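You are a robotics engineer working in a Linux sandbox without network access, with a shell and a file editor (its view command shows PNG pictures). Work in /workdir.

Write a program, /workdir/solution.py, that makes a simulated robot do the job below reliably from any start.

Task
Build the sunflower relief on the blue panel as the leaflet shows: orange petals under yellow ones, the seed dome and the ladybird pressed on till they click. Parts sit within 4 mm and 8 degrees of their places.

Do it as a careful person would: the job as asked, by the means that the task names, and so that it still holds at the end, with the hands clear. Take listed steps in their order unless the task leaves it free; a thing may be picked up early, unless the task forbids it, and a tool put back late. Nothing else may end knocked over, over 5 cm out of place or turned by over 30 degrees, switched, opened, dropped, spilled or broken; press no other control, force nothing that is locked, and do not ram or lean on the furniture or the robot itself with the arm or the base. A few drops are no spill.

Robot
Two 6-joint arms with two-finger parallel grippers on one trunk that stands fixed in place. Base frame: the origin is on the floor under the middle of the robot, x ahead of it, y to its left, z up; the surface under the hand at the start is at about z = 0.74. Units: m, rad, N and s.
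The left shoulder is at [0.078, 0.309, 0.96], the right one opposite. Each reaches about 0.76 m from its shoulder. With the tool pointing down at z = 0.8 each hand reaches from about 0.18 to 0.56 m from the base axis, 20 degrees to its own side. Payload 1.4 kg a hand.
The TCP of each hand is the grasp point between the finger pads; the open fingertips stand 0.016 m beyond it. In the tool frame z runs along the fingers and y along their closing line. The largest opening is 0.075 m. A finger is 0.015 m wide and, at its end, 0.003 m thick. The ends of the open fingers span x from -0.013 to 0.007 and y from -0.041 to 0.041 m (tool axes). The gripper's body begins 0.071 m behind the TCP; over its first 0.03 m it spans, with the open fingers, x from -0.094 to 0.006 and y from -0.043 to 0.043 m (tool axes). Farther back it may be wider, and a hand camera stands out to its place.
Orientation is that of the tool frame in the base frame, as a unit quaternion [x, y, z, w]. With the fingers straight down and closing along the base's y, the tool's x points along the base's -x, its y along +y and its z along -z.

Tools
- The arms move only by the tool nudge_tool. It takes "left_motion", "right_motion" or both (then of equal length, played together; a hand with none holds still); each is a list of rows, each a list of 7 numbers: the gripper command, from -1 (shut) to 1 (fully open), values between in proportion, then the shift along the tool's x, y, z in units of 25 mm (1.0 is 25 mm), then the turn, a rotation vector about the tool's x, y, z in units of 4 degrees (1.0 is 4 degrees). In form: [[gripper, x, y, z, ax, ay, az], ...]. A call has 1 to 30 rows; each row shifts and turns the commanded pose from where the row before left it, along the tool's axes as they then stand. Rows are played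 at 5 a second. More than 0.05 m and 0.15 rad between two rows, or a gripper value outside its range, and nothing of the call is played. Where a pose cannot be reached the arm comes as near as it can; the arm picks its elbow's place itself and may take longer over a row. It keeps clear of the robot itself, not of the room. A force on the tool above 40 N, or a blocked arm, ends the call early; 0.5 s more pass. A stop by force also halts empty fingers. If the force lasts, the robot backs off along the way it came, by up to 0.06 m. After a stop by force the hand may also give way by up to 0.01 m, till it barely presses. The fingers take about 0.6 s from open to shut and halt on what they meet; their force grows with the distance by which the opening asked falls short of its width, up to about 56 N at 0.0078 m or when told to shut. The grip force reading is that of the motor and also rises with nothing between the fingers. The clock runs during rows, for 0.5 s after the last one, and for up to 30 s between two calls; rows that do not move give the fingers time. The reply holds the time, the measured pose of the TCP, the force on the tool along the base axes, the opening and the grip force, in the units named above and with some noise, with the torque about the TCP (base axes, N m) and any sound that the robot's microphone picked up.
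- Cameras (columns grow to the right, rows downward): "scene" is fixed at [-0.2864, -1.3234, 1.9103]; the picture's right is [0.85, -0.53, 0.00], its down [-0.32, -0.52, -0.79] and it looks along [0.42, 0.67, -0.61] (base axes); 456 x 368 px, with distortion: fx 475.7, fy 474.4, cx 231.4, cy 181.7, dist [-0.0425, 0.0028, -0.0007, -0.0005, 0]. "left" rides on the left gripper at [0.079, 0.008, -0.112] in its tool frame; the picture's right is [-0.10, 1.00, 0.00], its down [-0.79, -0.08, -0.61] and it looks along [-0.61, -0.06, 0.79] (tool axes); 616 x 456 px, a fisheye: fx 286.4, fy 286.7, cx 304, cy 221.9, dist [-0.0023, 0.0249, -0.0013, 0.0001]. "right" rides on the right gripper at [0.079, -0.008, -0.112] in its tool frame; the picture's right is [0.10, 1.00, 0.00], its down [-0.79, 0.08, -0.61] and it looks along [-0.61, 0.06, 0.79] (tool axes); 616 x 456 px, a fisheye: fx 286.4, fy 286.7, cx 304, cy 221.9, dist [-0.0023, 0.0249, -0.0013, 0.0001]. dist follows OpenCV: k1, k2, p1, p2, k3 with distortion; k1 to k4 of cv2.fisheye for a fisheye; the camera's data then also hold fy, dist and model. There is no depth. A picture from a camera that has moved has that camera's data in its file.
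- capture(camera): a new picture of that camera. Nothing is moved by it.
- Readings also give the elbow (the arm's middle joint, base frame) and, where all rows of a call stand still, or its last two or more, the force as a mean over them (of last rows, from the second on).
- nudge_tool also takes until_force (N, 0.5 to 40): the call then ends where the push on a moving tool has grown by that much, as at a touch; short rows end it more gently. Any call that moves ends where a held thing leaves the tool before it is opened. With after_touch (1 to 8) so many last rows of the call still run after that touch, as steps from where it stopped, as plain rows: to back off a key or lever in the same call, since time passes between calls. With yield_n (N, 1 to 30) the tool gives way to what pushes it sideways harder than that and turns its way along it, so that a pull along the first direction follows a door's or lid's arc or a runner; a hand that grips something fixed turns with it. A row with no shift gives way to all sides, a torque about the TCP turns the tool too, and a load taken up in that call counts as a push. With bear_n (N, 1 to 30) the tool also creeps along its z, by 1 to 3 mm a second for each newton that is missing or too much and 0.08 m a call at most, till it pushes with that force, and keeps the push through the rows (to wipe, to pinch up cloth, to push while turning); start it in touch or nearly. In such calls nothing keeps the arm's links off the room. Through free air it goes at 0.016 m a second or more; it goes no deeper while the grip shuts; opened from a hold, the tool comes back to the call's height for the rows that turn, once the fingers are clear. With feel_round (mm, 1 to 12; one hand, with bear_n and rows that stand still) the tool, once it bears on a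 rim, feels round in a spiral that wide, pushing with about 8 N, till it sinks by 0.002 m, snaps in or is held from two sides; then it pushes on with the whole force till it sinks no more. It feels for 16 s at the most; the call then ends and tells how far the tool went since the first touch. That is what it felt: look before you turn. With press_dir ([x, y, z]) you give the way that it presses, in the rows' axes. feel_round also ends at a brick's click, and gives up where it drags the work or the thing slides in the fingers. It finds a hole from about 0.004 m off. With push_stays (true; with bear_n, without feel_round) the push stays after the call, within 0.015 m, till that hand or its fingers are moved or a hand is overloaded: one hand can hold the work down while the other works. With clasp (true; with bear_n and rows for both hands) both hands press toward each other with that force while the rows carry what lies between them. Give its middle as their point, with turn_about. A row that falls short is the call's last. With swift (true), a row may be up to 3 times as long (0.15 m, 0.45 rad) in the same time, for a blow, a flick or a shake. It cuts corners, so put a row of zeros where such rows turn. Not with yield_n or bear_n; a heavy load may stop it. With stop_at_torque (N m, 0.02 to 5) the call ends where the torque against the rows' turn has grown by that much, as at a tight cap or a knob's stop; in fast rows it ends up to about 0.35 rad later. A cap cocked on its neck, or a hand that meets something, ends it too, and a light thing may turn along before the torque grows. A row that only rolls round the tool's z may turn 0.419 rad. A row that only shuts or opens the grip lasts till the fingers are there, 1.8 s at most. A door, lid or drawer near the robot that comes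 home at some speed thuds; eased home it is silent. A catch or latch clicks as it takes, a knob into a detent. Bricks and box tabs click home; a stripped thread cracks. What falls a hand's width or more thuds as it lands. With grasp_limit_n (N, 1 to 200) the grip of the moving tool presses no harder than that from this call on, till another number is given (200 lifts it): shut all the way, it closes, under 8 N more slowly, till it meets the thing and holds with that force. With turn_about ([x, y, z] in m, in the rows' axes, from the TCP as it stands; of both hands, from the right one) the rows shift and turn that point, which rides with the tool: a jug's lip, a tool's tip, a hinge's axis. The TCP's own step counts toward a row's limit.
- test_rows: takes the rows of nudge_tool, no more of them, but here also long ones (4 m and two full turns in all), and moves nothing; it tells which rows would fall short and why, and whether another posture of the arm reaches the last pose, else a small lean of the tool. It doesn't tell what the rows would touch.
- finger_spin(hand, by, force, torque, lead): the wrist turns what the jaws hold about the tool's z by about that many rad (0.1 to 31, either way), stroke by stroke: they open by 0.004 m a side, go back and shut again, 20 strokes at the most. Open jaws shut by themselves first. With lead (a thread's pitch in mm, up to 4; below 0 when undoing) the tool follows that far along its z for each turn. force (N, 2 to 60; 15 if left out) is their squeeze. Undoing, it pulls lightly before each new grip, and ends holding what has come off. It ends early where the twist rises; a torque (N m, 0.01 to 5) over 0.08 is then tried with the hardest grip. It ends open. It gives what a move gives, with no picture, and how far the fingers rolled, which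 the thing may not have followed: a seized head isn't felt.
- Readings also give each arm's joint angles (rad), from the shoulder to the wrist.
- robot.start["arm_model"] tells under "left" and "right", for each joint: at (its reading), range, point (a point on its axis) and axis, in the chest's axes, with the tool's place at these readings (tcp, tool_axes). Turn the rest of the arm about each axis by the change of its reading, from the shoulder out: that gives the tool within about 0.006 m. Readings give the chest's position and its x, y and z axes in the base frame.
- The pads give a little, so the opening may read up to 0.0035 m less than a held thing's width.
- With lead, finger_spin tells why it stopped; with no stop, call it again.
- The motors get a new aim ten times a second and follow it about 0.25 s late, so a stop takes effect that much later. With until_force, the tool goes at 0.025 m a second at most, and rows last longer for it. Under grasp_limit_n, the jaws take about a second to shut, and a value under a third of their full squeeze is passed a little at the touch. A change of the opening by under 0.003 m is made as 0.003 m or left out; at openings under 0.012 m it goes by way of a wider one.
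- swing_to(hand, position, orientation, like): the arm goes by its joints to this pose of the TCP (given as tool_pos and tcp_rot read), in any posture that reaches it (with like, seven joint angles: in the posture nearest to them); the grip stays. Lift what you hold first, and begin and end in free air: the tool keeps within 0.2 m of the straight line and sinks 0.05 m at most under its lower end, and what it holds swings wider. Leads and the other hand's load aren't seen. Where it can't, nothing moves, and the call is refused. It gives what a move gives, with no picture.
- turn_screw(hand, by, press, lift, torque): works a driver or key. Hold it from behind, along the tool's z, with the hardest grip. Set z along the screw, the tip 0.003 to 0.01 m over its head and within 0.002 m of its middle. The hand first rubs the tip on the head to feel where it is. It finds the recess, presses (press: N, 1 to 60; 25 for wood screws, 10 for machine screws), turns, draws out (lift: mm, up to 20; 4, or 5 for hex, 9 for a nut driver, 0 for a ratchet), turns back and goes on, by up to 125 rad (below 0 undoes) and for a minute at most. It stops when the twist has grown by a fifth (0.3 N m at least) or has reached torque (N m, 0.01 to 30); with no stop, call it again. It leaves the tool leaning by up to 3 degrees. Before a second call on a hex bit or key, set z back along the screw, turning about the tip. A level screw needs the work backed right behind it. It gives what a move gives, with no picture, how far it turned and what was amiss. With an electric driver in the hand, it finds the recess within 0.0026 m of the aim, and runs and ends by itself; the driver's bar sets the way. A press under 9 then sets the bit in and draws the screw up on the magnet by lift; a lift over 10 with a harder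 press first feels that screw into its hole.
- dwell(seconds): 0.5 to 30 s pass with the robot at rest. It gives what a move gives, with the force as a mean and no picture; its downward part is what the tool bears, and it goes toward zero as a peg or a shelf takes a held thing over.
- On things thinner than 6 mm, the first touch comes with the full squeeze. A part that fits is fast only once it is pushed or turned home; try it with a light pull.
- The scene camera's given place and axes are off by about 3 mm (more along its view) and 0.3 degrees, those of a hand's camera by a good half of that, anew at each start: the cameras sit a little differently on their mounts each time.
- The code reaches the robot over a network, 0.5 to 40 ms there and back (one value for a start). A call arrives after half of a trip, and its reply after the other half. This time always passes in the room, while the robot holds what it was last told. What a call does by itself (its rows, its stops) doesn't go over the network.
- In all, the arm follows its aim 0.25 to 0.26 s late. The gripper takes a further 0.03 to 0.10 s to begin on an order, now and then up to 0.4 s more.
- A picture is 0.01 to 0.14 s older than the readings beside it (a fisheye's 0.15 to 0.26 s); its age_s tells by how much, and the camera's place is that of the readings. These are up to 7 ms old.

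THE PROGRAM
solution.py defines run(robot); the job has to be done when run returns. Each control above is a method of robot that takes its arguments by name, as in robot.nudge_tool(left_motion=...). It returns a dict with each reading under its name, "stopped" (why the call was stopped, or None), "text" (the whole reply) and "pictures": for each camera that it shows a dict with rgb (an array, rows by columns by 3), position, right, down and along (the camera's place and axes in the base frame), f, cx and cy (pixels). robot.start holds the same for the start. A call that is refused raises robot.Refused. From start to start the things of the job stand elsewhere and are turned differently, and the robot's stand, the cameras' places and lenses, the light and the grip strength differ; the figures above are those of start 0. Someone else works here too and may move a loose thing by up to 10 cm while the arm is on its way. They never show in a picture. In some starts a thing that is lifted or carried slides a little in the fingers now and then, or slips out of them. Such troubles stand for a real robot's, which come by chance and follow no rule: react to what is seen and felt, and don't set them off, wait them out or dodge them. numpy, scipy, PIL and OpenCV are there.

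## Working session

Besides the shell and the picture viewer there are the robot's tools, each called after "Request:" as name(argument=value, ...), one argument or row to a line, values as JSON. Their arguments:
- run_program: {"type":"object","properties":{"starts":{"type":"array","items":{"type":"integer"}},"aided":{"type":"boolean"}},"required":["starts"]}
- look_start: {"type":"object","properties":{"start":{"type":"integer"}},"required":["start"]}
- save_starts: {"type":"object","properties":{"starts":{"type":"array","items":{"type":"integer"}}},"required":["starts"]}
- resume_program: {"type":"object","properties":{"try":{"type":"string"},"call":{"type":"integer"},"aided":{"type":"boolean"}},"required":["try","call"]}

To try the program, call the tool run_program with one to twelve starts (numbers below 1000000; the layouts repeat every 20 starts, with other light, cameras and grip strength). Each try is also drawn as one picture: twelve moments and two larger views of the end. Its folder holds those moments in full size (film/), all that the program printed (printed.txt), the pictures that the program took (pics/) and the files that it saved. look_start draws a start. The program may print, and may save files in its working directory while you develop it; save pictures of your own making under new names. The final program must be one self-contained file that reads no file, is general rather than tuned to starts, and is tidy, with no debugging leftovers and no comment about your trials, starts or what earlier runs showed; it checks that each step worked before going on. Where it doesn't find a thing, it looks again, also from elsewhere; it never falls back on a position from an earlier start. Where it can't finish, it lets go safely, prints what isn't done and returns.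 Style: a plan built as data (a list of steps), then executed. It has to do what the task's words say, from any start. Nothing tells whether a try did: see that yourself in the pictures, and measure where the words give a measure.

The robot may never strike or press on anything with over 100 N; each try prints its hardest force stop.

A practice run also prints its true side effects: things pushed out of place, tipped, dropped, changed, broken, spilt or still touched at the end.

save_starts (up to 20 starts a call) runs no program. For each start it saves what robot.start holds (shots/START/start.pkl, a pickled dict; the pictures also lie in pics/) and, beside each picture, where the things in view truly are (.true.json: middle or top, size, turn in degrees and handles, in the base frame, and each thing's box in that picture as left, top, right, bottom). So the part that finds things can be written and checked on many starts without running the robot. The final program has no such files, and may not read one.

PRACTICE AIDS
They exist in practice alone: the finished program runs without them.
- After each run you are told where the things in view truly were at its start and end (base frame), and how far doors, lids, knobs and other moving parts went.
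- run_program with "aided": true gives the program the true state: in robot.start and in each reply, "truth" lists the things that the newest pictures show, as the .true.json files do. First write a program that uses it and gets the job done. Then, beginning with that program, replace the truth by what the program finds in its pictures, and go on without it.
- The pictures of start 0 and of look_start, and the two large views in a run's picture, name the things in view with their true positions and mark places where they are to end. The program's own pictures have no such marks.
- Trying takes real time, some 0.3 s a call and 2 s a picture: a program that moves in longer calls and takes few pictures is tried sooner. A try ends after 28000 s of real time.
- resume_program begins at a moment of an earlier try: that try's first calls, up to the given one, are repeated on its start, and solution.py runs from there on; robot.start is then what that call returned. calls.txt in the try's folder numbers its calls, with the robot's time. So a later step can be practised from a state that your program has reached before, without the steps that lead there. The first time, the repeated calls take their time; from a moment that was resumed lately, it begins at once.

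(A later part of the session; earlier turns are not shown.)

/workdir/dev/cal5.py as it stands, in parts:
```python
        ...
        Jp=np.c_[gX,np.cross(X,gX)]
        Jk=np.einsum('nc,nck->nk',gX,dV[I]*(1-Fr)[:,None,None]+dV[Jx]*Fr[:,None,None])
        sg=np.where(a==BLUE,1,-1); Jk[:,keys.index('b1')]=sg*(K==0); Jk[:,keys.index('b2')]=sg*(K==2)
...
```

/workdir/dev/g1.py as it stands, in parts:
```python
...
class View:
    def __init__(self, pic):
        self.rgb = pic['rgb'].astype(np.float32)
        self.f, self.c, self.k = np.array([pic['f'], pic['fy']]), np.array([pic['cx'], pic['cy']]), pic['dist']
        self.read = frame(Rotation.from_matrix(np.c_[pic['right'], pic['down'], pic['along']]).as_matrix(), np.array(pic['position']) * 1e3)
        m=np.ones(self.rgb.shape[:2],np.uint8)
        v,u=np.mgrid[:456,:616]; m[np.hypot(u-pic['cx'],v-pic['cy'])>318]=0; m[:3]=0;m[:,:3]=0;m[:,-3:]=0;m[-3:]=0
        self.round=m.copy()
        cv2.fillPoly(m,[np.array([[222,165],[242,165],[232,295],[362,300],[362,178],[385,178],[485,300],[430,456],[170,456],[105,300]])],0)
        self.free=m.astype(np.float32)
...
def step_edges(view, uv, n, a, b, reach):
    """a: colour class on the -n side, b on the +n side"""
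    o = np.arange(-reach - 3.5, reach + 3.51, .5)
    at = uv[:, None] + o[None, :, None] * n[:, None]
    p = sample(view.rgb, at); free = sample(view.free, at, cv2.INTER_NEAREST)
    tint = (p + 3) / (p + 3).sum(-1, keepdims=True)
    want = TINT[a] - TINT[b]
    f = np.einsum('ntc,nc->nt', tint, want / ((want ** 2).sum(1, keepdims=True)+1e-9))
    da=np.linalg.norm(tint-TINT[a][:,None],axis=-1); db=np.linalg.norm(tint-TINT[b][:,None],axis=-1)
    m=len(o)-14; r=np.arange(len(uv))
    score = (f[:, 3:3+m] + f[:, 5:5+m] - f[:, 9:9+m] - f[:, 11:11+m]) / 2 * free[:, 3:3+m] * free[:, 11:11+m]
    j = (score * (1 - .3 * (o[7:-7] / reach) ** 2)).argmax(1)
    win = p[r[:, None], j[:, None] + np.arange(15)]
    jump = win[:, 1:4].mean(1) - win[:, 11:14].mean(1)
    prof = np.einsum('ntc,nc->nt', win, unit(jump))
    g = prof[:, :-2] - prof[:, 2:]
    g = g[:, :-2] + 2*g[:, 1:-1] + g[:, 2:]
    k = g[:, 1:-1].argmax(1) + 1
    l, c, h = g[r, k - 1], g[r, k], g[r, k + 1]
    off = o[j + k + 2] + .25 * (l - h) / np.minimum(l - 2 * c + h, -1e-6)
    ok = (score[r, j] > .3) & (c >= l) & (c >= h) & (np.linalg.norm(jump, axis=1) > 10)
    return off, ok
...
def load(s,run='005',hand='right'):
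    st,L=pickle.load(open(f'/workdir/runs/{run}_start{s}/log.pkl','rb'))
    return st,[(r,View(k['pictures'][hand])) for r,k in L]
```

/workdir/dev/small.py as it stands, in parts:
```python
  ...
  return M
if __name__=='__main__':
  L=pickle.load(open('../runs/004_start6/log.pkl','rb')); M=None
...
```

View /workdir/v/a.png

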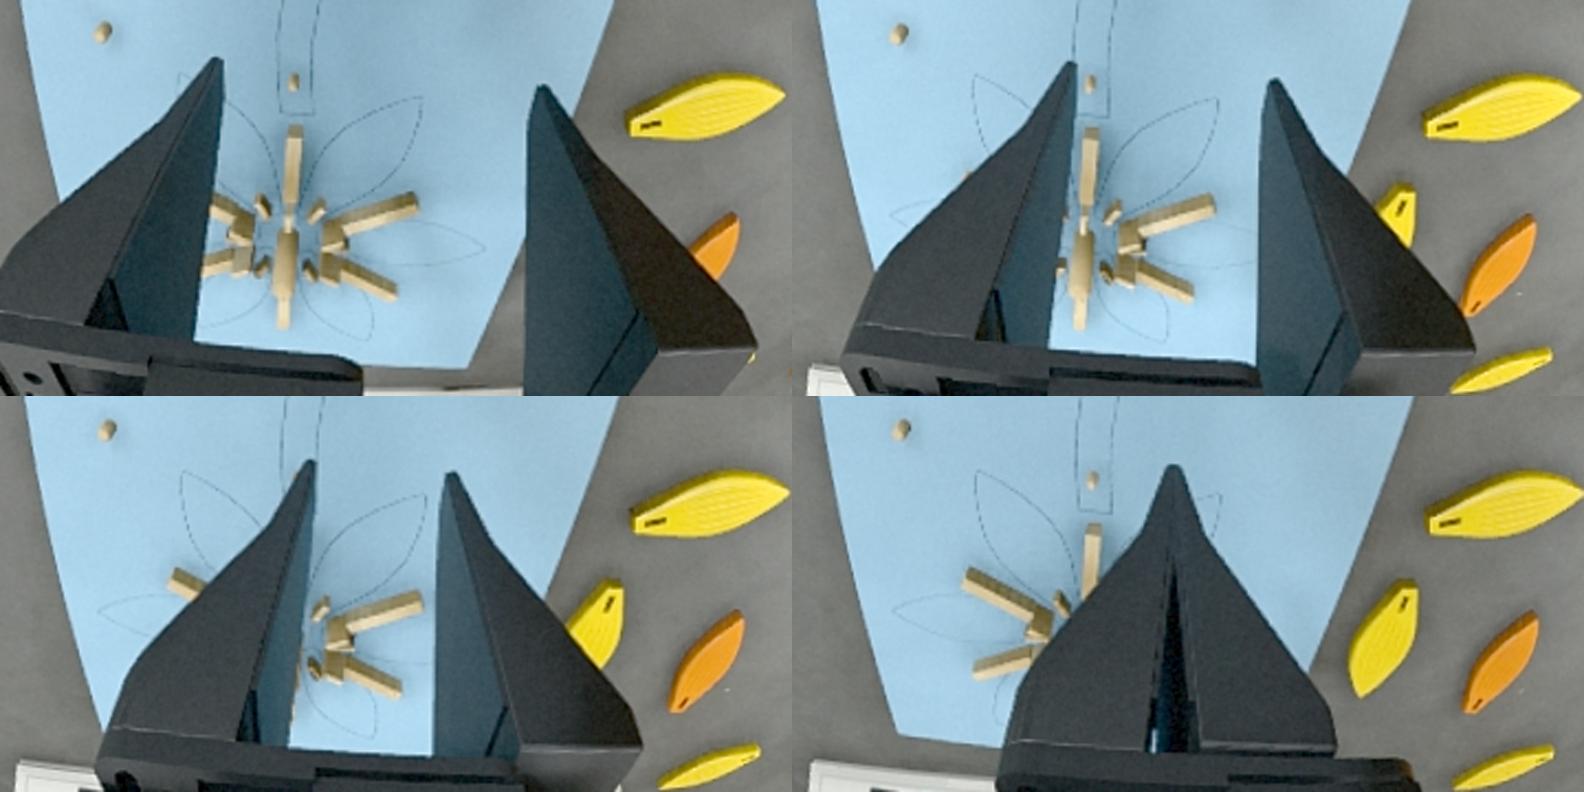

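View /workdir/v/b.png

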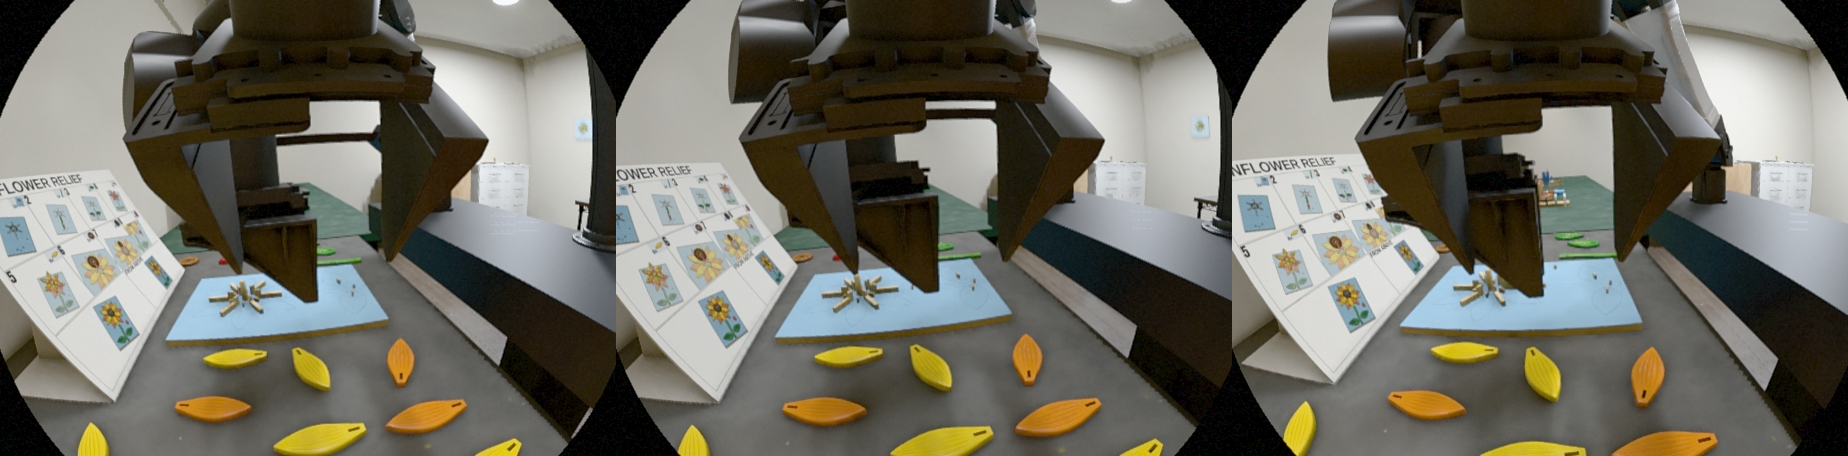

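```bash
mkdir -p /workdir/src; cd /workdir/src
cat > a_geom.py <<'E'
"""Builds the sunflower relief with two arms, guided by the hand cameras.

Lengths are in mm, poses are 4x4 matrices in the base frame. Every thing has a model made of convex
solids; its pose is found by laying the model's outline on the edges in a picture.
"""
from itertools import product

import cv2
import numpy as np
from scipy.optimize import least_squares
from scipy.spatial import ConvexHull
from scipy.spatial.transform import Rotation

DEG = np.pi / 180


# ---------------------------------------------------------------- geometry

def frame(rot=np.eye(3), pos=(0, 0, 0)):
    pose = np.eye(4)
    pose[:3, :3], pose[:3, 3] = rot, pos
    return pose


def turn(vector):
    return cv2.Rodrigues(np.array(vector, float))[0]


def inv(pose):
    return frame(pose[:3, :3].T, -pose[:3, :3].T @ pose[:3, 3])


def apply(pose, points):
    return np.asarray(points) @ pose[:3, :3].T + pose[:3, 3]


def flat(x=0.0, y=0.0, z=0.0, yaw=0.0):
    """A level pose; yaw in degrees."""
    return frame(turn([0, 0, yaw * DEG]), [x, y, z])


def twist(six):
    return frame(turn(six[3:]), six[:3])


def untwist(pose):
    return np.r_[pose[:3, 3], Rotation.from_matrix(pose[:3, :3]).as_rotvec()]


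def yaw_of(pose):
    return np.arctan2(pose[1, 0] - pose[0, 1], pose[0, 0] + pose[1, 1]) / DEG


def tilt_of(pose):
    return np.arccos(np.clip(pose[2, 2], -1, 1)) / DEG


def raised(pose, height):
    return flat(z=height) @ pose


def apart(a, b):
    """Distance between two poses as seen from above."""
    return np.linalg.norm(a[:2, 3] - b[:2, 3])


def unit(vector):
    return vector / (np.linalg.norm(vector, axis=-1, keepdims=True) + 1e-12)


def spread(x, y, z, about_x, about_y, about_z):
    """Standard deviations of a pose along and about its own axes, from mm and degrees."""
    return np.array([x, y, z, about_x * DEG, about_y * DEG, about_z * DEG])


E
cat > c_vision.py <<'E'
# ---------------------------------------------------------------- vision

def sample(image, uv, how=cv2.INTER_LINEAR):
    return cv2.remap(image, uv.astype(np.float32), None, how, borderMode=cv2.BORDER_CONSTANT)


def tint(rgb):
    """Colour shares and, weakly, brightness: a shadow changes this little."""
    total = np.maximum(rgb, 0).sum(-1, keepdims=True) + 12
    return np.concatenate([(rgb + 4) / total, 0.09 * np.log(total)], -1)


TINTS = tint(COLOURS)


class View:
    """A picture of a hand camera and the camera's pose."""

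    def __init__(self, picture, gain=1.0):
        self.rgb = (picture['rgb'] * gain).astype(np.float32)
        self.focal = np.array([picture['f'], picture['fy']])
        self.centre = np.array([picture['cx'], picture['cy']])
        self.dist = picture['dist']
        axes = Rotation.from_matrix(np.c_[picture['right'], picture['down'], picture['along']])
        self.cam = frame(axes.as_matrix(), np.array(picture['position']) * 1e3)
        rows, cols = np.indices(self.rgb.shape[:2])
        self.free = (np.hypot(cols - self.centre[0], rows - self.centre[1]) < 1.1 * self.focal[0]).astype(np.float32)
        self.free[:3] = self.free[-3:] = self.free[:, :3] = self.free[:, -3:] = 0

    def bend(self, angle):
        return np.polyval([*self.dist[3::-1], 1], angle * angle)

    def project(self, points):
        p = apply(inv(self.cam), points)
        radius = np.hypot(p[..., 0], p[..., 1]) + 1e-9
        angle = np.minimum(np.arctan2(radius, p[..., 2]), 1.8)
        return p[..., :2] * (angle * self.bend(angle) / radius)[..., None] * self.focal + self.centre

    def rays(self, uv):
        xy = (uv - self.centre) / self.focal
        angle = radius = np.linalg.norm(xy, axis=-1) + 1e-9
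        for _ in range(4):
            angle = radius / self.bend(np.minimum(angle, 1.8))
        local = np.concatenate([xy * (np.sin(angle) / radius)[..., None], np.cos(angle)[..., None]], -1)
        return local @ self.cam[:3, :3].T

    def cast(self, scene, rays):
        """Distance and colour of what each ray meets first; the table where it meets nothing."""
        depth, colour = np.full(len(rays), np.inf), np.full(len(rays), GREY)
        for model, pose in scene:
            eye, local = apply(inv(pose), self.cam[:3, 3]), rays @ pose[:3, :3]
            for solid in model.solids:
                near, distance = solid.hit(eye, local)
                colour[near[distance < depth[near]]] = solid.colour
                depth[near] = np.minimum(depth[near], distance)
        return depth, colour

    def colour_edges(self, uv, normal, before, after, reach):
        """Offsets along the normals to where one colour gives way to another, and which were found."""
        steps = np.arange(-reach - 3.5, reach + 3.51, 0.5)
        at = uv[:, None] + steps[:, None] * normal[:, None]
        rgb, free = sample(self.rgb, at, cv2.INTER_CUBIC), sample(self.free, at, cv2.INTER_NEAREST)
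        change = TINTS[before] - TINTS[after]
        share = np.einsum('ntc,nc->nt', tint(rgb) - TINTS[after][:, None], change / (change ** 2).sum(1)[:, None])
        share = share.clip(-0.25, 1.25)
        score = (share[:, 3:-11] + share[:, 5:-9] - share[:, 9:-5] - share[:, 11:-3]) / 2
        score *= free[:, 3:-11] * free[:, 11:-3]
        rows, best = np.arange(len(uv)), (score * (1 - 0.3 * (steps[7:-7] / reach) ** 2)).argmax(1)
        window = rgb[rows[:, None], best[:, None] + np.arange(15)]
        jump = window[:, 1:4].mean(1) - window[:, 11:14].mean(1)
        profile = np.einsum('ntc,nc->nt', window, unit(jump))
        slope = profile[:, :-2] - profile[:, 2:]
        place, sharp = peak(slope[:, :-2] + 2 * slope[:, 1:-1] + slope[:, 2:])
        found = sharp & (score[rows, best] > 0.3) & (np.linalg.norm(jump, axis=1) > 8)
        return steps[best] + 0.5 * (place + 2), found

    def dark_lines(self, uv, normal, reach):
        """Offsets along the normals to a thin printed line, and which were found."""
        steps = np.arange(-reach - 2.5, reach + 2.51, 0.5)
        at = uv[:, None] + steps[:, None] * normal[:, None]
        tangent = (normal[:, ::-1] * [-1, 1])[:, None]
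        light = sum(sample(self.rgb, at + s * tangent, cv2.INTER_CUBIC)[..., 1:].sum(-1) for s in (-1, 0, 1))
        light = np.log(light.clip(0) + 20)
        light = (light[:, :-2] + 2 * light[:, 1:-1] + light[:, 2:]) / 4
        dip = np.minimum(light[:, :-8], light[:, 8:]) - light[:, 4:-4]
        place, sharp = peak(((light[:, :-8] + light[:, 8:]) / 2 - light[:, 4:-4]) * (dip > -0.02))
        clear = sample(self.free, at, cv2.INTER_NEAREST).min(1) > 0
        return steps[5] + 0.5 * place, sharp & clear & (dip[np.arange(len(uv)), place.round().astype(int)] > 0.02)

    def edges(self, model, pose, others, reach):
        """Points of the model's visible outline, their normals and how far off the picture has them."""
        points, ways, printed = model.outline(apply(inv(pose), self.cam[:3, 3]), 2.5 / self.focal[0])
        placed = apply(pose, points)
        uv = self.project(placed)
        normal = unit(self.project(apply(pose, points + 0.05 * ways)) - uv)[:, ::-1] * [1, -1]
        probes = uv[:, None] + np.array([-2.5, -0.3, 0.3, 2.5])[:, None] * normal[:, None]
        depth, colour = self.cast([(model, pose), *others], self.rays(probes).reshape(-1, 3))
        depth, colour = depth.reshape(-1, 4), colour.reshape(-1, 4)
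        distance = np.linalg.norm(placed - self.cam[:3, 3], axis=1)
        seen = (depth[:, 1:3].min(1) > distance - 8) & (depth[:, 1:3].max(1) > distance - 1)
        seen &= (colour[:, 0] == colour[:, 1]) & (colour[:, 2] == colour[:, 3])
        seen &= sample(self.free, probes, cv2.INTER_NEAREST).min(1) > 0
        seen &= np.where(printed, (colour == BLUE).all(1), colour[:, 1] != colour[:, 2])
        offset, found = np.zeros(len(uv)), np.zeros(len(uv), bool)
        lines, steps = seen & printed, seen & ~printed
        if lines.any():
            offset[lines], found[lines] = self.dark_lines(uv[lines], normal[lines], reach)
        if steps.any():
            offset[steps], found[steps] = self.colour_edges(uv[steps], normal[steps], *colour[steps, 1:3].T, reach)
        return points[seen], normal[seen], offset[seen], found[seen], colour[seen, 1:3]

    def fit(self, model, guess, others, sigma, reaches, start=None):
        """The pose near the guess (sigma: how near) at which the model's outline lies on the picture's edges."""
        pose, prior = guess if start is None else start, np.diag(sigma ** -2.0)
        for reach in reaches:
            points, normal, offset, found, _ = self.edges(model, pose, others, reach)
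            if found.sum() < 8:
                return Fit(pose, prior, 0.0, 0)
            points, normal, offset = points[found], normal[found], offset[found]
            uv = self.project(apply(pose, points))
            shift = np.stack([((self.project(apply(pose, points + 0.01 * axis)) - uv) * normal).sum(1) / 0.01
                              for axis in np.eye(3)], 1)
            slope, rest, gone = np.c_[shift, np.cross(points, shift)], offset, untwist(inv(guess) @ pose)
            for scale in (reach / 2, reach / 4, max(0.3, reach / 8)):
                weight = 1 / (scale ** 2 + rest ** 2) / 3
                info = slope.T @ (slope * weight[:, None])
                step = np.linalg.solve(info + prior, slope.T @ (weight * offset) - prior @ gone)
                rest = offset - slope @ step
            pose = pose @ twist(step)
        good = int((abs(rest) < 1.0).sum())
        return Fit(pose, info, good / len(found), good)


class Fit:
    """A fitted pose, its information matrix, and the share and number of outline points that bear it out."""

    def __init__(self, pose, info, support, count):
        self.pose, self.info, self.support, self.count = pose, info, support, count


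def peak(rows):
    """Place of each row's maximum to a fraction of a step, and whether it is a true peak."""
    index, best = np.arange(len(rows)), rows[:, 1:-1].argmax(1) + 1
    left, middle, right = (rows[index, best + d] for d in (-1, 0, 1))
    fraction = 0.5 * (left - right) / np.minimum(left - 2 * middle + right, -1e-9)
    return best + fraction.clip(-1, 1), (middle >= left) & (middle >= right)


E
cat > b_models.py <<'E'
# ---------------------------------------------------------------- models

COLOURS = np.array([(70, 66, 60), (130, 180, 215), (185, 145, 80), (225, 115, 30), (235, 190, 25),
                    (72, 140, 30), (135, 82, 28), (48, 26, 18), (200, 25, 20), (20, 21, 23)], float)
GREY, BLUE, WOOD, ORANGE, YELLOW, GREEN, TAN, BROWN, RED, BLACK = range(10)


class Solid:
    """A convex body of one colour. One that isn't traced only hides what lies behind it."""

    def __init__(self, points, colour, traced=True):
        hull = ConvexHull(points)
        self.points, self.colour, self.traced = hull.points[hull.vertices], colour, traced
        self.planes = np.unique(hull.equations.round(4), axis=0)
        self.centre = (self.points.min(0) + self.points.max(0)) / 2
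        self.radius = np.linalg.norm(self.points - self.centre, axis=1).max()

    def hit(self, eye, rays):
        """The rays that pass near, and the distance at which each enters."""
        to = self.centre - eye
        near = np.flatnonzero(to @ to - (rays @ to) ** 2 < self.radius ** 2)
        slope = rays[near] @ self.planes[:, :3].T + 1e-12
        distance = -(self.planes[:, :3] @ eye + self.planes[:, 3]) / slope
        enter, leave = np.where(slope < 0, distance, 0).max(1), np.where(slope > 0, distance, np.inf).min(1)
        return near, np.where(enter < leave, enter, np.inf)

    def rim(self, eye):
        """The corners that make up the silhouette, in order."""
        to = unit(self.points - eye)
        axis = unit(to.max(0) + to.min(0))
        first = unit(np.cross(axis, [0.3, 0.9, 0.1]))
        picture = 1e3 * to @ np.c_[first, np.cross(axis, first)] / np.maximum(to @ axis, 1e-3)[:, None]
        return self.points[cv2.convexHull(picture.astype(np.float32), returnPoints=False)[:, 0]]


class Model:
    def __init__(self, solids, lines=()):
        self.solids, self.lines = solids, lines

    def outline(self, eye, step):
        """Points on the silhouettes and printed lines, a step (rad) apart, their directions and which are printed."""
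        loops = [(solid.rim(eye), False) for solid in self.solids if solid.traced]
        points, ways, printed = [], [], []
        for loop, is_printed in loops + [(line, True) for line in self.lines]:
            sides = np.roll(loop, -1, 0) - loop
            angles = np.linalg.norm(unit(loop + sides - eye) - unit(loop - eye), axis=1) + 1e-9
            ends = np.cumsum(angles)
            marks = np.arange(step / 2, ends[-1], step * (2 if is_printed or ends[-1] > 2 else 1))
            i = np.searchsorted(ends, marks)
            points.append(loop[i] + (1 - (ends[i] - marks) / angles[i])[:, None] * sides[i])
            ways.append(unit(sides[i]))
            printed.append(np.full(len(i), is_printed))
        return np.vstack(points), np.vstack(ways), np.concatenate(printed)


def level(xy, z):
    return np.c_[xy, np.full(len(xy), z)]


def stack(*layers):
    return np.vstack([level(xy, z) for xy, z in layers])


def rect(length, width):
    return np.array([[1, 1], [-1, 1], [-1, -1], [1, -1]]) * [length / 2, width / 2]


def circle(diameter, corners=20):
    angles = np.arange(corners) * 2 * np.pi / corners
    return np.c_[np.cos(angles), np.sin(angles)] * diameter / 2


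def mirrored(half):
    half = np.array(half, float)
    return np.vstack([half * [1, -1], half[half[:, 1] > 0][::-1]])


def lathe(*layers):
    return stack(*[(circle(diameter), z) for diameter, z in layers])


def tab(height):
    return stack((rect(10, 3), 0), (rect(10, 3), height - 2), (rect(9.5, 1), height))


def pin(diameter, height, chamfer):
    return lathe((diameter, 0), (diameter, height - 1.85), (diameter - 2 * chamfer, height))


# The panel's frame: the middle of its face, x toward the flower.
TABLE_Z, PANEL_THICKNESS = 740.0, 12.0
FLOWER = flat(50.2, 0)
PETAL_TAB = flat(23, 0)
LEAF_TABS = (flat(-124.04, 25.72, 0, 80.06), flat(-111.45, -25.37, 0, -75.83))
STEM_PINS = (flat(-132.5, 2.17), flat(-33.36, -2.1))
LADYBIRD_PIN = flat(-47.9, -75.06)
PRINTED_PETAL = ((13.04, 4.18), (39.6, 13.36), (52, 15.4), (64, 14.55), (76.07, 10.56), (86.64, 5.28), (93.83, 0))
PRINTED_LEAF = ((-11.94, 5.13), (-5.87, 13.26), (5.08, 19.68), (19.07, 21.13), (32.9, 17.7), (47.2, 10.53), (62, 0))


def panel_model():
    face = rect(310, 220)
    rib = stack((rect(34, 5.9), 0), (rect(34, 5.9), 9.1)) + [45, 0, 0]
    wood = [apply(FLOWER, pin(10.1, 34.5, 1.2)), apply(LADYBIRD_PIN, pin(6.1, 6.85, 0.55))]
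    wood += [apply(at, tab(8)) for at in LEAF_TABS] + [apply(at, pin(4.1, 7.2, 0.5)) for at in STEM_PINS]
    lines = [apply(at, level(mirrored(PRINTED_LEAF), 0)) for at in LEAF_TABS]
    for angle in range(0, 360, 60):
        upper, lower = FLOWER @ flat(yaw=angle), FLOWER @ flat(yaw=angle + 30)
        wood += [apply(upper, rib), apply(upper @ PETAL_TAB, tab(17)), apply(lower @ PETAL_TAB, tab(8))]
        lines.append(apply(lower, level(mirrored(PRINTED_PETAL), 0)))
    t = np.linspace(0, 1, 17)
    middle = np.c_[-149.28 + 132.39 * t, 2.93 * np.sin(2 * np.pi * t)]
    lines.append(level(np.vstack([middle - [0, 6.37], middle[::-1] + [0, 6.37]]), 0))
    slab = [Solid(stack((face, 0), (face, -0.05)), BLUE),
            Solid(stack((face, -0.05), (face, -PANEL_THICKNESS)), WOOD, traced=False)]
    return Model(slab + [Solid(points, WOOD) for points in wood], lines)


PANEL = panel_model()


E
cd /workdir; python - <<'E'
import pickle
par,poses=pickle.load(open('dev/cal5.pkl','rb')); print({k:round(float(v),2) for k,v in par.items() if k[0]=='t' or k in('r0','r1','yz')})
E
```

```text
{'th': 8.0, 'tr': 23.02, 'tl': 10.17, 'tw': 3.1, 'tz': 7.91, 'tc': 1.0, 'tch': 0.41, 'yz': 16.96, 'r0': 28.0, 'r1': 61.99, 'tcl': 0.2}
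```

```bash
cd /workdir; cat > build.py <<'E'
import sys,glob
# build.py [experiment file]: src/*.py joined -> dev/lib.py ; with a tail -> solution.py
lib=''.join(open(f).read() for f in sorted(glob.glob('/workdir/src/[a-y]_*.py')))
open('/workdir/dev/lib.py','w').write(lib)
if len(sys.argv)>1: open('/workdir/solution.py','w').write(lib+''.join(open(f).read() for f in sys.argv[1:]))
E
sed -i 's/stack((rect(10, 3), 0), (rect(10, 3), height - 2), (rect(9.5, 1), height))/stack((rect(10, 3), 0), (rect(10, 3), height - 1), (rect(9.4, 1.6), height))/' src/b_models.py
python build.py; cd dev; cat > ds.py <<'E'
from lib import *
import pickle,time,sys
np.set_printoptions(precision=2,suppress=True,linewidth=170)
par5,poses5=pickle.load(open('/workdir/dev/cal5.pkl','rb'))
def tpose(t):
    if 'panel' in t['name']: return flat(t['centre'][0]*1e3,t['centre'][1]*1e3,752,t['yaw']+90)
    return flat(t['centre'][0]*1e3,t['centre'][1]*1e3,740,t['yaw']+90*('stem' in t['name']))
def dataset(s):
    st,L=pickle.load(open(f'/workdir/runs/005_start{s}/log.pkl','rb'))
    P=tpose([t for t in st['truth'] if 'panel' in t['name']][0]); out=[]
    for i,(r,k) in enumerate(L):
        v=View(k['pictures']['right']); v.read=v.cam; v.cam=P@inv(poses5[s,i]); v.r=r; out.append(v)
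    return st,P,out
def tile(v,M,w=(45,25),sc=7,g=1.3):
    gx,gy=np.meshgrid(np.arange(-w[0],w[0],1/sc),np.arange(w[1],-w[1],-1/sc)); return np.clip(sample(v.rgb,v.project(apply(M,np.stack([gx,gy,0*gx],-1))),cv2.INTER_CUBIC)*g,0,255).astype(np.uint8)[...,::-1].copy()
def crop(v,p,r=25,sc=6,gam=.7,pts=None):
    u=v.project(np.array(p,float)); M=np.array([[1/sc,0,u[0]-r],[0,1/sc,u[1]-r]])
    im=cv2.warpAffine(v.rgb,M,(2*r*sc,2*r*sc),flags=cv2.INTER_CUBIC|cv2.WARP_INVERSE_MAP)
    im=(255*(im.clip(0,255)/255)**gam).astype(np.uint8)[...,::-1].copy()
    if pts is not None:
        for q in (v.project(pts)-u+r)*sc: cv2.circle(im,(int(round(q[0])),int(round(q[1]))),1,(255,0,255),-1)
    return im[::-1,::-1]
def mont(tiles,n,out='/workdir/v/a.png'):
    tiles=list(tiles)
    while len(tiles)%n: tiles.append(tiles[0]*0)
    cv2.imwrite(out,np.vstack([np.hstack(tiles[i:i+n]) for i in range(0,len(tiles),n)]))
def handmask(v):
    cv2.fillPoly(v.free,[np.array([[222,165],[242,165],[232,295],[362,300],[362,178],[385,178],[485,300],[430,456],[170,456],[105,300]])],0)
E
cat > t1.py <<'E'
from ds import *
T=[]
for s in [16,8,5,6]:
    st,P,V=dataset(s); ims=[];b=[];g=[]
    for v in V:
        handmask(v)
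        gx,gy=np.meshgrid(np.arange(150,750,1.),np.arange(P[1,3]-100,P[1,3]-400,-1.)); X=np.stack([gx,gy,gx*0+745],-1); uv=v.project(X)
        d=X-v.cam[:3,3]; w=sample(v.free,uv,0)*(abs(d[...,2])/np.linalg.norm(d,axis=-1)**3)**4
        ims.append((sample(v.rgb,uv),w))
        X=apply(P,np.random.uniform(-1,1,(1,500,3))*[150,105,0]); uv=v.project(X); k=sample(v.free,uv,0)>0; c=np.median(sample(v.rgb,uv)[k],0); b.append(np.r_[c/c.sum(),c.sum()])
        c=np.median(ims[-1][0][w>0],0); g.append(np.r_[c/c.sum(),c.sum()])
    np.set_printoptions(precision=3); print(s,np.mean(b,0),np.std(b,0),np.nanmean(g,0),np.nanstd(g,0),P[:2,3])
    T.append((sum(i*w[...,None] for i,w in ims)/(sum(w for i,w in ims)[...,None]+1e-30)*1.6).clip(0,255)[...,::-1])
mont(T,2)
E
python t1.py
```

```text
16 [  0.262   0.34    0.398 426.642] [ 0.005  0.001  0.004 44.173] [  0.358   0.34    0.302 204.896] [ 0.006  0.006  0.004 59.509] [ 334. -234.]
8 [  0.25    0.348   0.402 414.069] [ 0.004  0.002  0.004 44.46 ] [  0.341   0.352   0.307 231.002] [  0.017   0.008   0.017 107.161] [ 364. -119.]
5 [  0.247   0.347   0.406 480.696] [ 0.003  0.002  0.003 37.467] [  0.332   0.351   0.318 229.814] [ 0.021  0.011  0.029 26.157] [ 389. -234.]
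6 [  0.252   0.342   0.406 398.62 ] [ 0.005  0.002  0.005 32.421] [  0.349   0.343   0.308 202.588] [ 0.008  0.008  0.006 69.347] [ 362. -175.]
numpy/_core/fromnumeric.py:3860: RuntimeWarning: Mean of empty slice.
  return _methods._mean(a, axis=axis, dtype=dtype,
numpy/_core/_methods.py:136: RuntimeWarning: invalid value encountered in divide
  ret = um.true_divide(
[ WARN:0@3.988] global loadsave.cpp:1063 imwrite_ Unsupported depth image for selected encoder is fallbacked to CV_8U.
```

View /workdir/v/a.png

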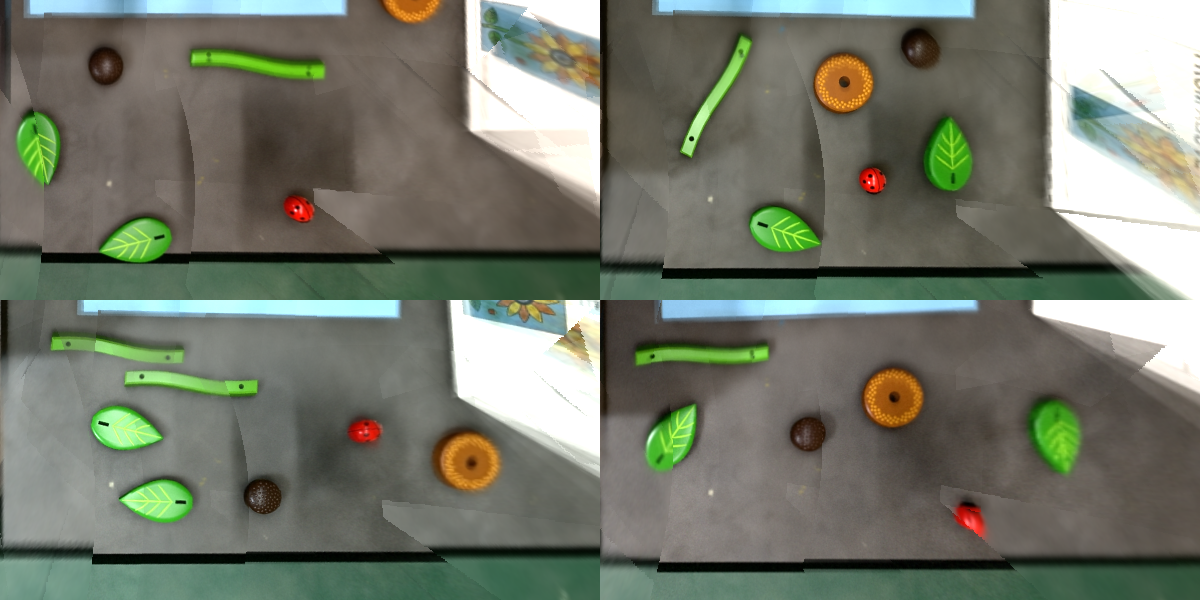

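```bash
cd /workdir/dev; cat > t2.py <<'E'
from ds import *
pos={16:[(255,-399),(449,-543)],8:[(469,-266),(423,-400)],5:[(412,-530),(515,-465)],6:[(358,-408),(519,-494)]}
R={0:[],1:[],2:[]}
for s in [16,8,5,6]:
    st,P,V=dataset(s)
    for v in V:
        handmask(v)
        for k,p in enumerate(pos[s]+[tuple(tpose(t)[:2,3]) for t in st['truth'] if 'ring' in t['name']]):
            X=np.array([*p,748.]); uv=v.project(apply(flat(*X),level(circle([50,40,70][k]),0)))
            d=X-v.cam[:3,3]
            if sample(v.free,uv[None],0).min()>0: R[k].append((np.linalg.norm(d),np.degrees(np.arccos(-unit(d)[2])),v,X))
T=[]
for k in R:
    a=sorted(R[k],key=lambda x:x[0]); sel=a[:3]+[x for x in a if x[1]>55][:2]+[x for x in a if x[1]>66][:1]
    print([(round(x[0]),round(x[1])) for x in sel])
    T+=[crop(x[2],x[3],[33,33,66][k],[4,4,2][k]) for x in sel]+[np.zeros((264,264,3),np.uint8)]*(6-len(sel))
mont(T,6)
E
python t2.py
```

```text
[(188, 58), (194, 39), (203, 19), (188, 58), (240, 55), (259, 67)]
[(181, 32), (226, 48), (282, 49), (294, 58), (310, 62), (327, 71)]
[]
```

View /workdir/v/a.png

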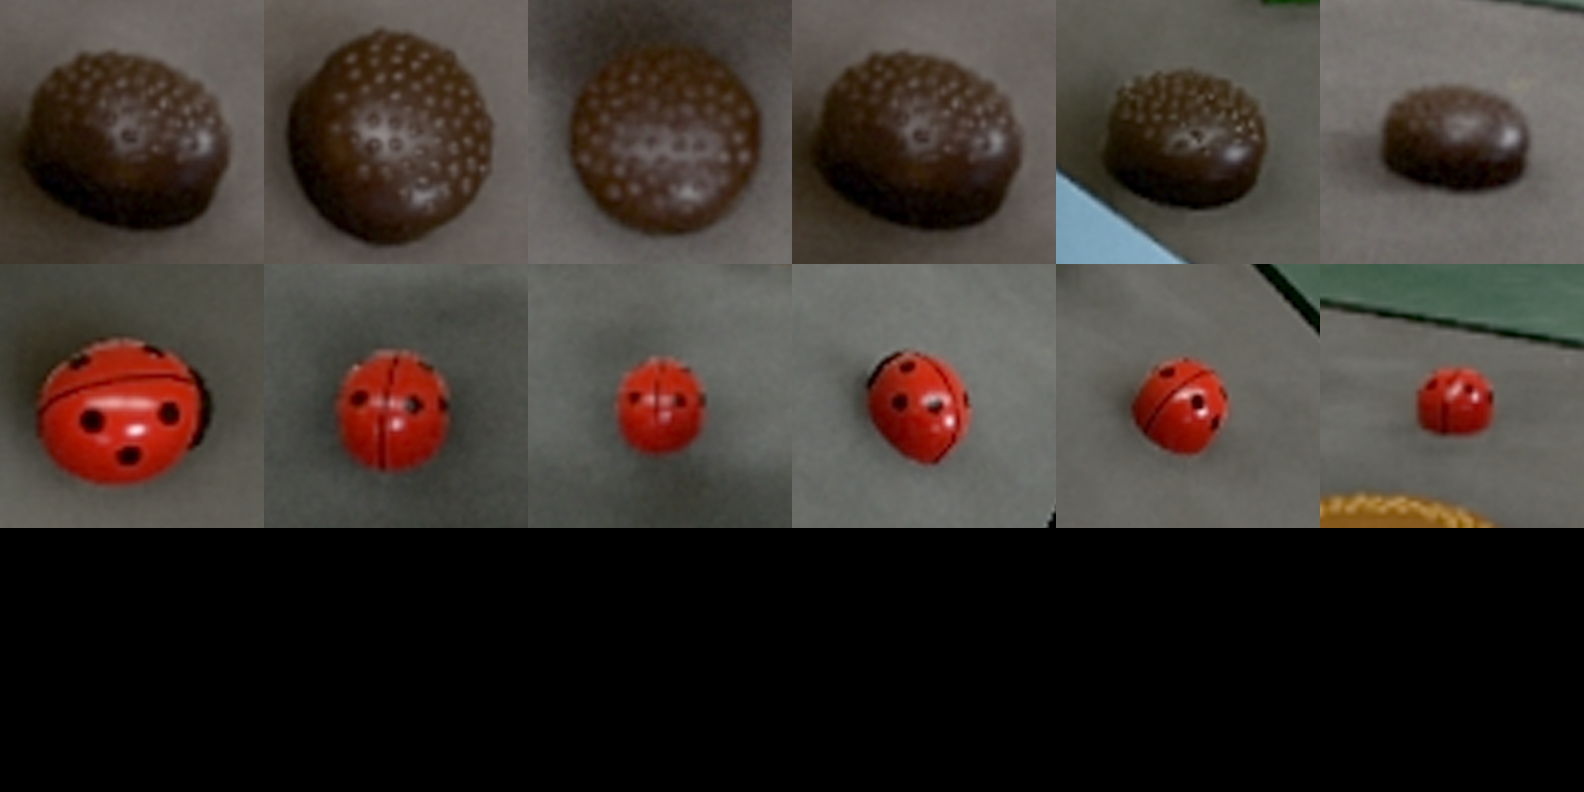

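```bash
cd /workdir/dev; cat > shape.py <<'E'
from ds import *
def inset(xy,d):
    a=unit(xy-np.roll(xy,1,0)); b=unit(np.roll(xy,-1,0)-xy); na=a[:,::-1]*[-1,1]; nb=b[:,::-1]*[-1,1]
    return xy+d*(na+nb)/(1+(na*nb).sum(1))[:,None]
def plate(half,zs,ins,z,bi=0,bz=1):
    o=mirrored(half); return stack((inset(o,bi),0),(o,bz),(o,zs),(inset(o,ins),z))
PX=[-40,-27,-14,-7,0,7,14,21,28,35,40.5]
def petal(g): return [plate([(g.x0,g.w0)]+[(x,getattr(g,f'w{i}')) for i,x in enumerate(PX) if 0<i<10]+[(g.x1,0)],g.zs,g.ins,g.z,g.bi)]
P_petal=dict(x0=-40,x1=40.5,zs=7.5,ins=1.,z=9,bi=.1,**{f'w{i}':float(np.interp(x+53,*np.array(PRINTED_PETAL).T)) for i,x in enumerate(PX[:-1])})
LX=[-36.5,-34,-30,-25,-19,-12,-5,2,10,20,29,37]
def leaf(g): return [plate([(g.x0,g.w0)]+[(x,getattr(g,f'w{i}')) for i,x in enumerate(LX) if 0<i<11]+[(g.x1,0)],g.zs,g.ins,g.z,g.bi)]
P_leaf=dict(x0=-36.5,x1=37,zs=7.5,ins=1.,z=9,bi=.1,**{f'w{i}':float(np.interp(x+24.6,*np.array(PRINTED_LEAF).T)) for i,x in enumerate(LX[:-1])})
def stem(g):
    t=np.linspace(0,1,13); m=np.c_[g.l*(t-.5),g.a*np.sin(2*np.pi*t)]; out=[]
    for i in range(12):
        q=lambda w: np.array([m[i]-[0,w],m[i+1]-[0,w],m[i+1]+[0,w],m[i]+[0,w]])
        out.append(stack((q(g.w/2),0),(q(g.w/2),g.zs),(q(g.w/2-g.ins),g.z)))
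    return out
P_stem=dict(l=132,a=2.93,w=12.7,zs=7,ins=1,z=8)
def ring(g): return [stack((circle(g.d,32),0),(circle(g.d,32),g.zs),(circle(g.d-2*g.ins,32),g.z))]
P_ring=dict(d=58,zs=7,ins=1,z=8)
def dome(g): return [lathe((g.d0,0),(g.d1,g.z1),(g.d1*.9,g.z2),(g.d1*.7,g.z3),(g.d1*.35,g.z4))]
P_dome=dict(d0=34,d1=34,z1=9,z2=13,z3=16,z4=18)
def lady(g): return [stack(*[(circle(1)*[g.l*s,g.w*s],z) for s,z in((g.s0,0),(1,g.z1),(.9,g.z2),(.7,g.z3),(.35,g.z4))])]
P_lady=dict(l=25,w=22,s0=1,z1=5,z2=9,z3=12,z4=14)
def finger(g,width):
    tip=lambda x0,t,z,y0=0,x1=g.xf: level(np.array([[x1,y0],[x0,y0],[x0,t],[x1,t]]),z)
    xb=lambda z: g.xb-(16-z)*g.sl
    A=np.vstack([tip(xb(16),g.t0,16),tip(xb(g.z1),g.t1,g.z1,0,g.xf1)])
    B=np.vstack([tip(xb(g.z1),g.t1,g.z1,0,g.xf1),tip(xb(g.z2),g.t2,g.z2,g.y2,g.xf1),tip(xb(g.z2),g.t3,-58,g.y2,g.xf1)])
    return [(S+[0,width/2,0])*[1,s,1] for s in (1,-1) for S in (A,B)]
P_finger=dict(xf=6.5,xf1=6.5,xb=-5,sl=1.,t0=2.5,z1=-12,t1=8,z2=-45,t2=22,t3=23,y2=0.)
def G(p): return type('o',(),p)
def dpoints(fn,p,keys,X,*a):
    V=np.vstack(fn(G(p),*a)); dV=np.stack([(np.vstack(fn(G({**p,k:p[k]+.01}),*a))-V)/.01 for k in keys],-1)
    out=[]
    for x in X:
        d=V-x; L=np.linalg.norm(d,axis=1); k=np.argsort(L)[:60]; u=unit(d[k]); c=u@u.T; i,j=np.unravel_index(c.argmin(),c.shape); i,j=k[i],k[j]
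        out.append((dV[i]*L[j]+dV[j]*L[i])/(L[i]+L[j]))
    return np.array(out)
def bundle(fn,p,inst,fixed,reaches,sig=spread(.1,.1,.1,.05,.05,.05),free=(0,1,5),sp=1.):
    """inst: list of dict(pose,colour,views=[(view,others,args)])"""
    keys=[k for k in p if k not in fixed]; K=len(keys); nf=len(free)
    for reach in reaches:
        N=K+nf*len(inst); H=np.diag(np.r_[np.full(K,sp**-2.),np.tile([.05 if f<3 else 20 for f in free],len(inst))]); b=np.zeros(N); st=[]
        for n,I in enumerate(inst):
            for v,others,a in I['views']:
                M=Model([Solid(s,I['colour']) for s in fn(G(p),*a)]); pose=I['pose']
                X,nr,off,ok,_=v.edges(M,pose,others,reach)
                if ok.sum()<10: continue
                fr=ok.mean(); X,nr,off=X[ok],nr[ok],off[ok]; uv=v.project(apply(pose,X))
                g=np.stack([((v.project(apply(pose,X+.01*e))-uv)*nr).sum(1)/.01 for e in np.eye(3)],1); Jp=np.c_[g,np.cross(X,g)]
                J=np.zeros((len(X),N)); J[:,:K]=np.einsum('nc,nck->nk',g,dpoints(fn,p,keys,X,*a)); J[:,K+nf*n:K+nf*n+nf]=Jp[:,free]
                sc=max(.3,reach/4); e=off
                for _ in range(2):
                    w=1/(sc*sc+e*e)/3; A=Jp.T@(Jp*w[:,None])+np.diag(sig**-2.); d=np.linalg.solve(A,Jp.T@(w*off)); e=off-Jp@d
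                B=Jp.T@(J*w[:,None]); H+=J.T@(J*w[:,None])-B.T@np.linalg.solve(A,B); b+=J.T@(w*e); st.append((np.median(abs(e)),fr,len(X)))
        d=np.linalg.solve(H,b)
        for k,x in zip(keys,d): p[k]+=x
        for n,I in enumerate(inst):
            t=np.zeros(6); t[list(free)]=d[K+nf*n:K+nf*n+nf]; I['pose']=I['pose']@twist(t)
        print(reach,len(st),np.mean(st,0),abs(d[:K]).max().round(2))
    print({k:round(float(x),2) for k,x in p.items()}); print('  sd',np.sqrt(np.diag(np.linalg.inv(H)))[:K])
if __name__=='__main__':
    pos={16:[(255,-399,0),(449,-543,-40),(561,-326,0)],8:[(469,-266,0),(423,-400,130),(394,-302,0)],5:[(412,-530,0),(515,-465,0),(618,-495,0)],6:[(358,-408,0),(519,-494,-45),(444,-372,0)]}
    inst={k:[] for k in ['petal','leaf','stem','ring','dome','lady']}
    for s in pos:
        st,P,V=dataset(s)
        for v in V: handmask(v)
        th=[(t['name'].split()[1],{'or':ORANGE,'ye':YELLOW}.get(t['name'][:2],GREEN),tpose(t)) for t in st['truth'] if 'panel' not in t['name'] and 'ring' not in t['name'] and not(s==5 and 'stem' in t['name'])]
        th+=[(k,c,flat(p[0],p[1],740,p[2])) for k,c,p in zip(['dome','lady','ring'],[BROWN,RED,TAN],pos[s])]
        for k,c,M in th:
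            vs=[(np.linalg.norm(v.cam[:3,3]-M[:3,3]),v) for v in V if sample(v.free,v.project(apply(M,level(circle(40),5)))[None],0).min()>0]
            vs=[(v,[(PANEL,P)],()) for d,v in sorted(vs,key=lambda x:x[0])[:8] if d<(260 if k=='petal' else 330)]
            if len(vs)>1: inst[k].append(dict(pose=M,colour=c,views=vs))
    for k in sys.argv[1:]:
        print(k,len(inst[k])); bundle(globals()[k],globals()['P_'+k],inst[k],{'petal':['x0'],'leaf':['x0']}.get(k,[]),[6,4,3,2,2,2],sp=.7)
        M=lambda c: Model([Solid(s,c) for s in globals()[k](G(globals()['P_'+k]))])
        T=[crop(v,I['pose'][:3,3],*{'petal':(75,2),'leaf':(75,2),'stem':(150,1),'ring':(75,2)}.get(k,(30,5)),pts=apply(I['pose'],v.edges(M(I['colour']),I['pose'],o,2)[0])) for I in inst[k][:5] for v,o,_ in I['views'][:2]]
        mont(T,5,f'/workdir/v/s_{k}.png')
E
time python shape.py petal leaf stem ring dome lady; cd ..; python - <<'E'
import cv2,numpy as np
cv2.imwrite('v/a.png',np.vstack([cv2.imread(f'v/s_{k}.png')[:300] for k in ['petal','leaf','stem','ring','dome','lady']]))
E
```

```text
petal 13
6 48 [ 0.62  0.92 76.4 ] 0.59
4 48 [ 0.21  0.93 77.27] 0.15
3 48 [ 0.21  0.94 77.67] 0.07
2 48 [ 0.2   0.94 78.25] 0.05
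2 48 [ 0.2   0.94 78.35] 0.04
2 48 [ 0.2   0.94 78.44] 0.02
{'x0': -40.0, 'x1': 40.06, 'zs': 7.65, 'ins': 0.69, 'z': 8.35, 'bi': 0.87, 'w0': 4.24, 'w1': 8.74, 'w2': 13.18, 'w3': 14.69, 'w4': 15.41, 'w5': 15.0, 'w6': 13.55, 'w7': 11.12, 'w8': 8.01, 'w9': 4.11}
  sd [0.13 0.08 0.26 0.19 0.07 0.08 0.06 0.06 0.06 0.06 0.07 0.07 0.08 0.08 0.1 ]
leaf 6
6 18 [ 0.8   0.97 69.11] 0.71
4 18 [ 0.37  0.97 68.78] 0.19
3 18 [ 0.31  0.97 68.44] 0.34
2 18 [ 0.28  0.97 68.11] 0.32
2 18 [ 0.26  0.97 68.22] 0.21
2 18 [ 0.25  0.97 68.06] 0.24
{'x0': -36.5, 'x1': 36.67, 'zs': 7.52, 'ins': 0.81, 'z': 8.04, 'bi': 1.72, 'w0': 4.56, 'w1': 8.68, 'w2': 13.21, 'w3': 16.95, 'w4': 19.54, 'w5': 20.7, 'w6': 20.85, 'w7': 19.53, 'w8': 16.81, 'w9': 11.78, 'w10': 5.94}
  sd [0.21 0.15 0.61 0.31 0.26 0.35 0.24 0.2  0.17 0.14 0.14 0.13 0.13 0.13 0.14 0.16]
stem 3
6 24 [  0.5    0.98 118.12] 0.73
4 24 [  0.2    0.97 116.75] 0.16
3 24 [  0.19   0.98 116.46] 0.05
2 24 [  0.19   0.98 116.12] 0.16
2 24 [  0.19   0.97 115.46] 0.09
2 24 [  0.19   0.97 115.83] 0.01
{'l': 131.1, 'a': 2.9, 'w': 12.36, 'zs': 7.69, 'ins': 0.3, 'z': 8.32}
  sd [0.15 0.04 0.08 0.29 0.11 0.1 ]
ring 3
6 21 [ 0.92  0.95 64.29] 0.73
4 21 [ 0.3   0.96 64.48] 0.13
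3 21 [ 0.28  0.95 64.24] 0.07
2 21 [ 0.28  0.96 64.52] 0.06
2 21 [ 0.27  0.96 64.57] 0.02
2 21 [ 0.27  0.96 64.76] 0.02
{'d': 57.13, 'zs': 7.48, 'ins': 1.07, 'z': 8.16}
  sd [0.09 0.11 0.55 0.29]
dome 3
6 24 [ 0.85  0.97 49.54] 1.2
4 24 [ 0.29  0.98 48.96] 0.54
3 24 [ 0.26  0.98 48.71] 0.48
2 24 [ 0.24  0.98 48.79] 0.38
2 24 [ 0.24  0.98 48.79] 0.09
2 24 [ 0.24  0.98 48.79] 0.06
{'d0': 33.55, 'd1': 34.04, 'z1': 8.34, 'z2': 11.95, 'z3': 14.25, 'z4': 16.53}
  sd [0.1  0.13 0.27 0.11 0.12 0.53]
lady 2
6 11 [ 0.5   0.99 28.64] 0.34
4 11 [ 0.37  0.99 28.45] 0.16
3 11 [ 0.32  0.99 28.64] 0.22
2 11 [ 0.3   0.99 28.55] 0.17
2 11 [ 0.29  0.99 28.64] 0.1
2 11 [ 0.29  0.99 28.64] 0.09
{'l': 25.1, 'w': 21.94, 's0': 0.94, 'z1': 5.69, 'z2': 9.74, 'z3': 12.63, 'z4': 14.69}
  sd [0.34 0.31 0.02 0.59 0.33 0.2  0.36]
real	0m8.421s
user	0m7.812s
sys	0m0.709s
```

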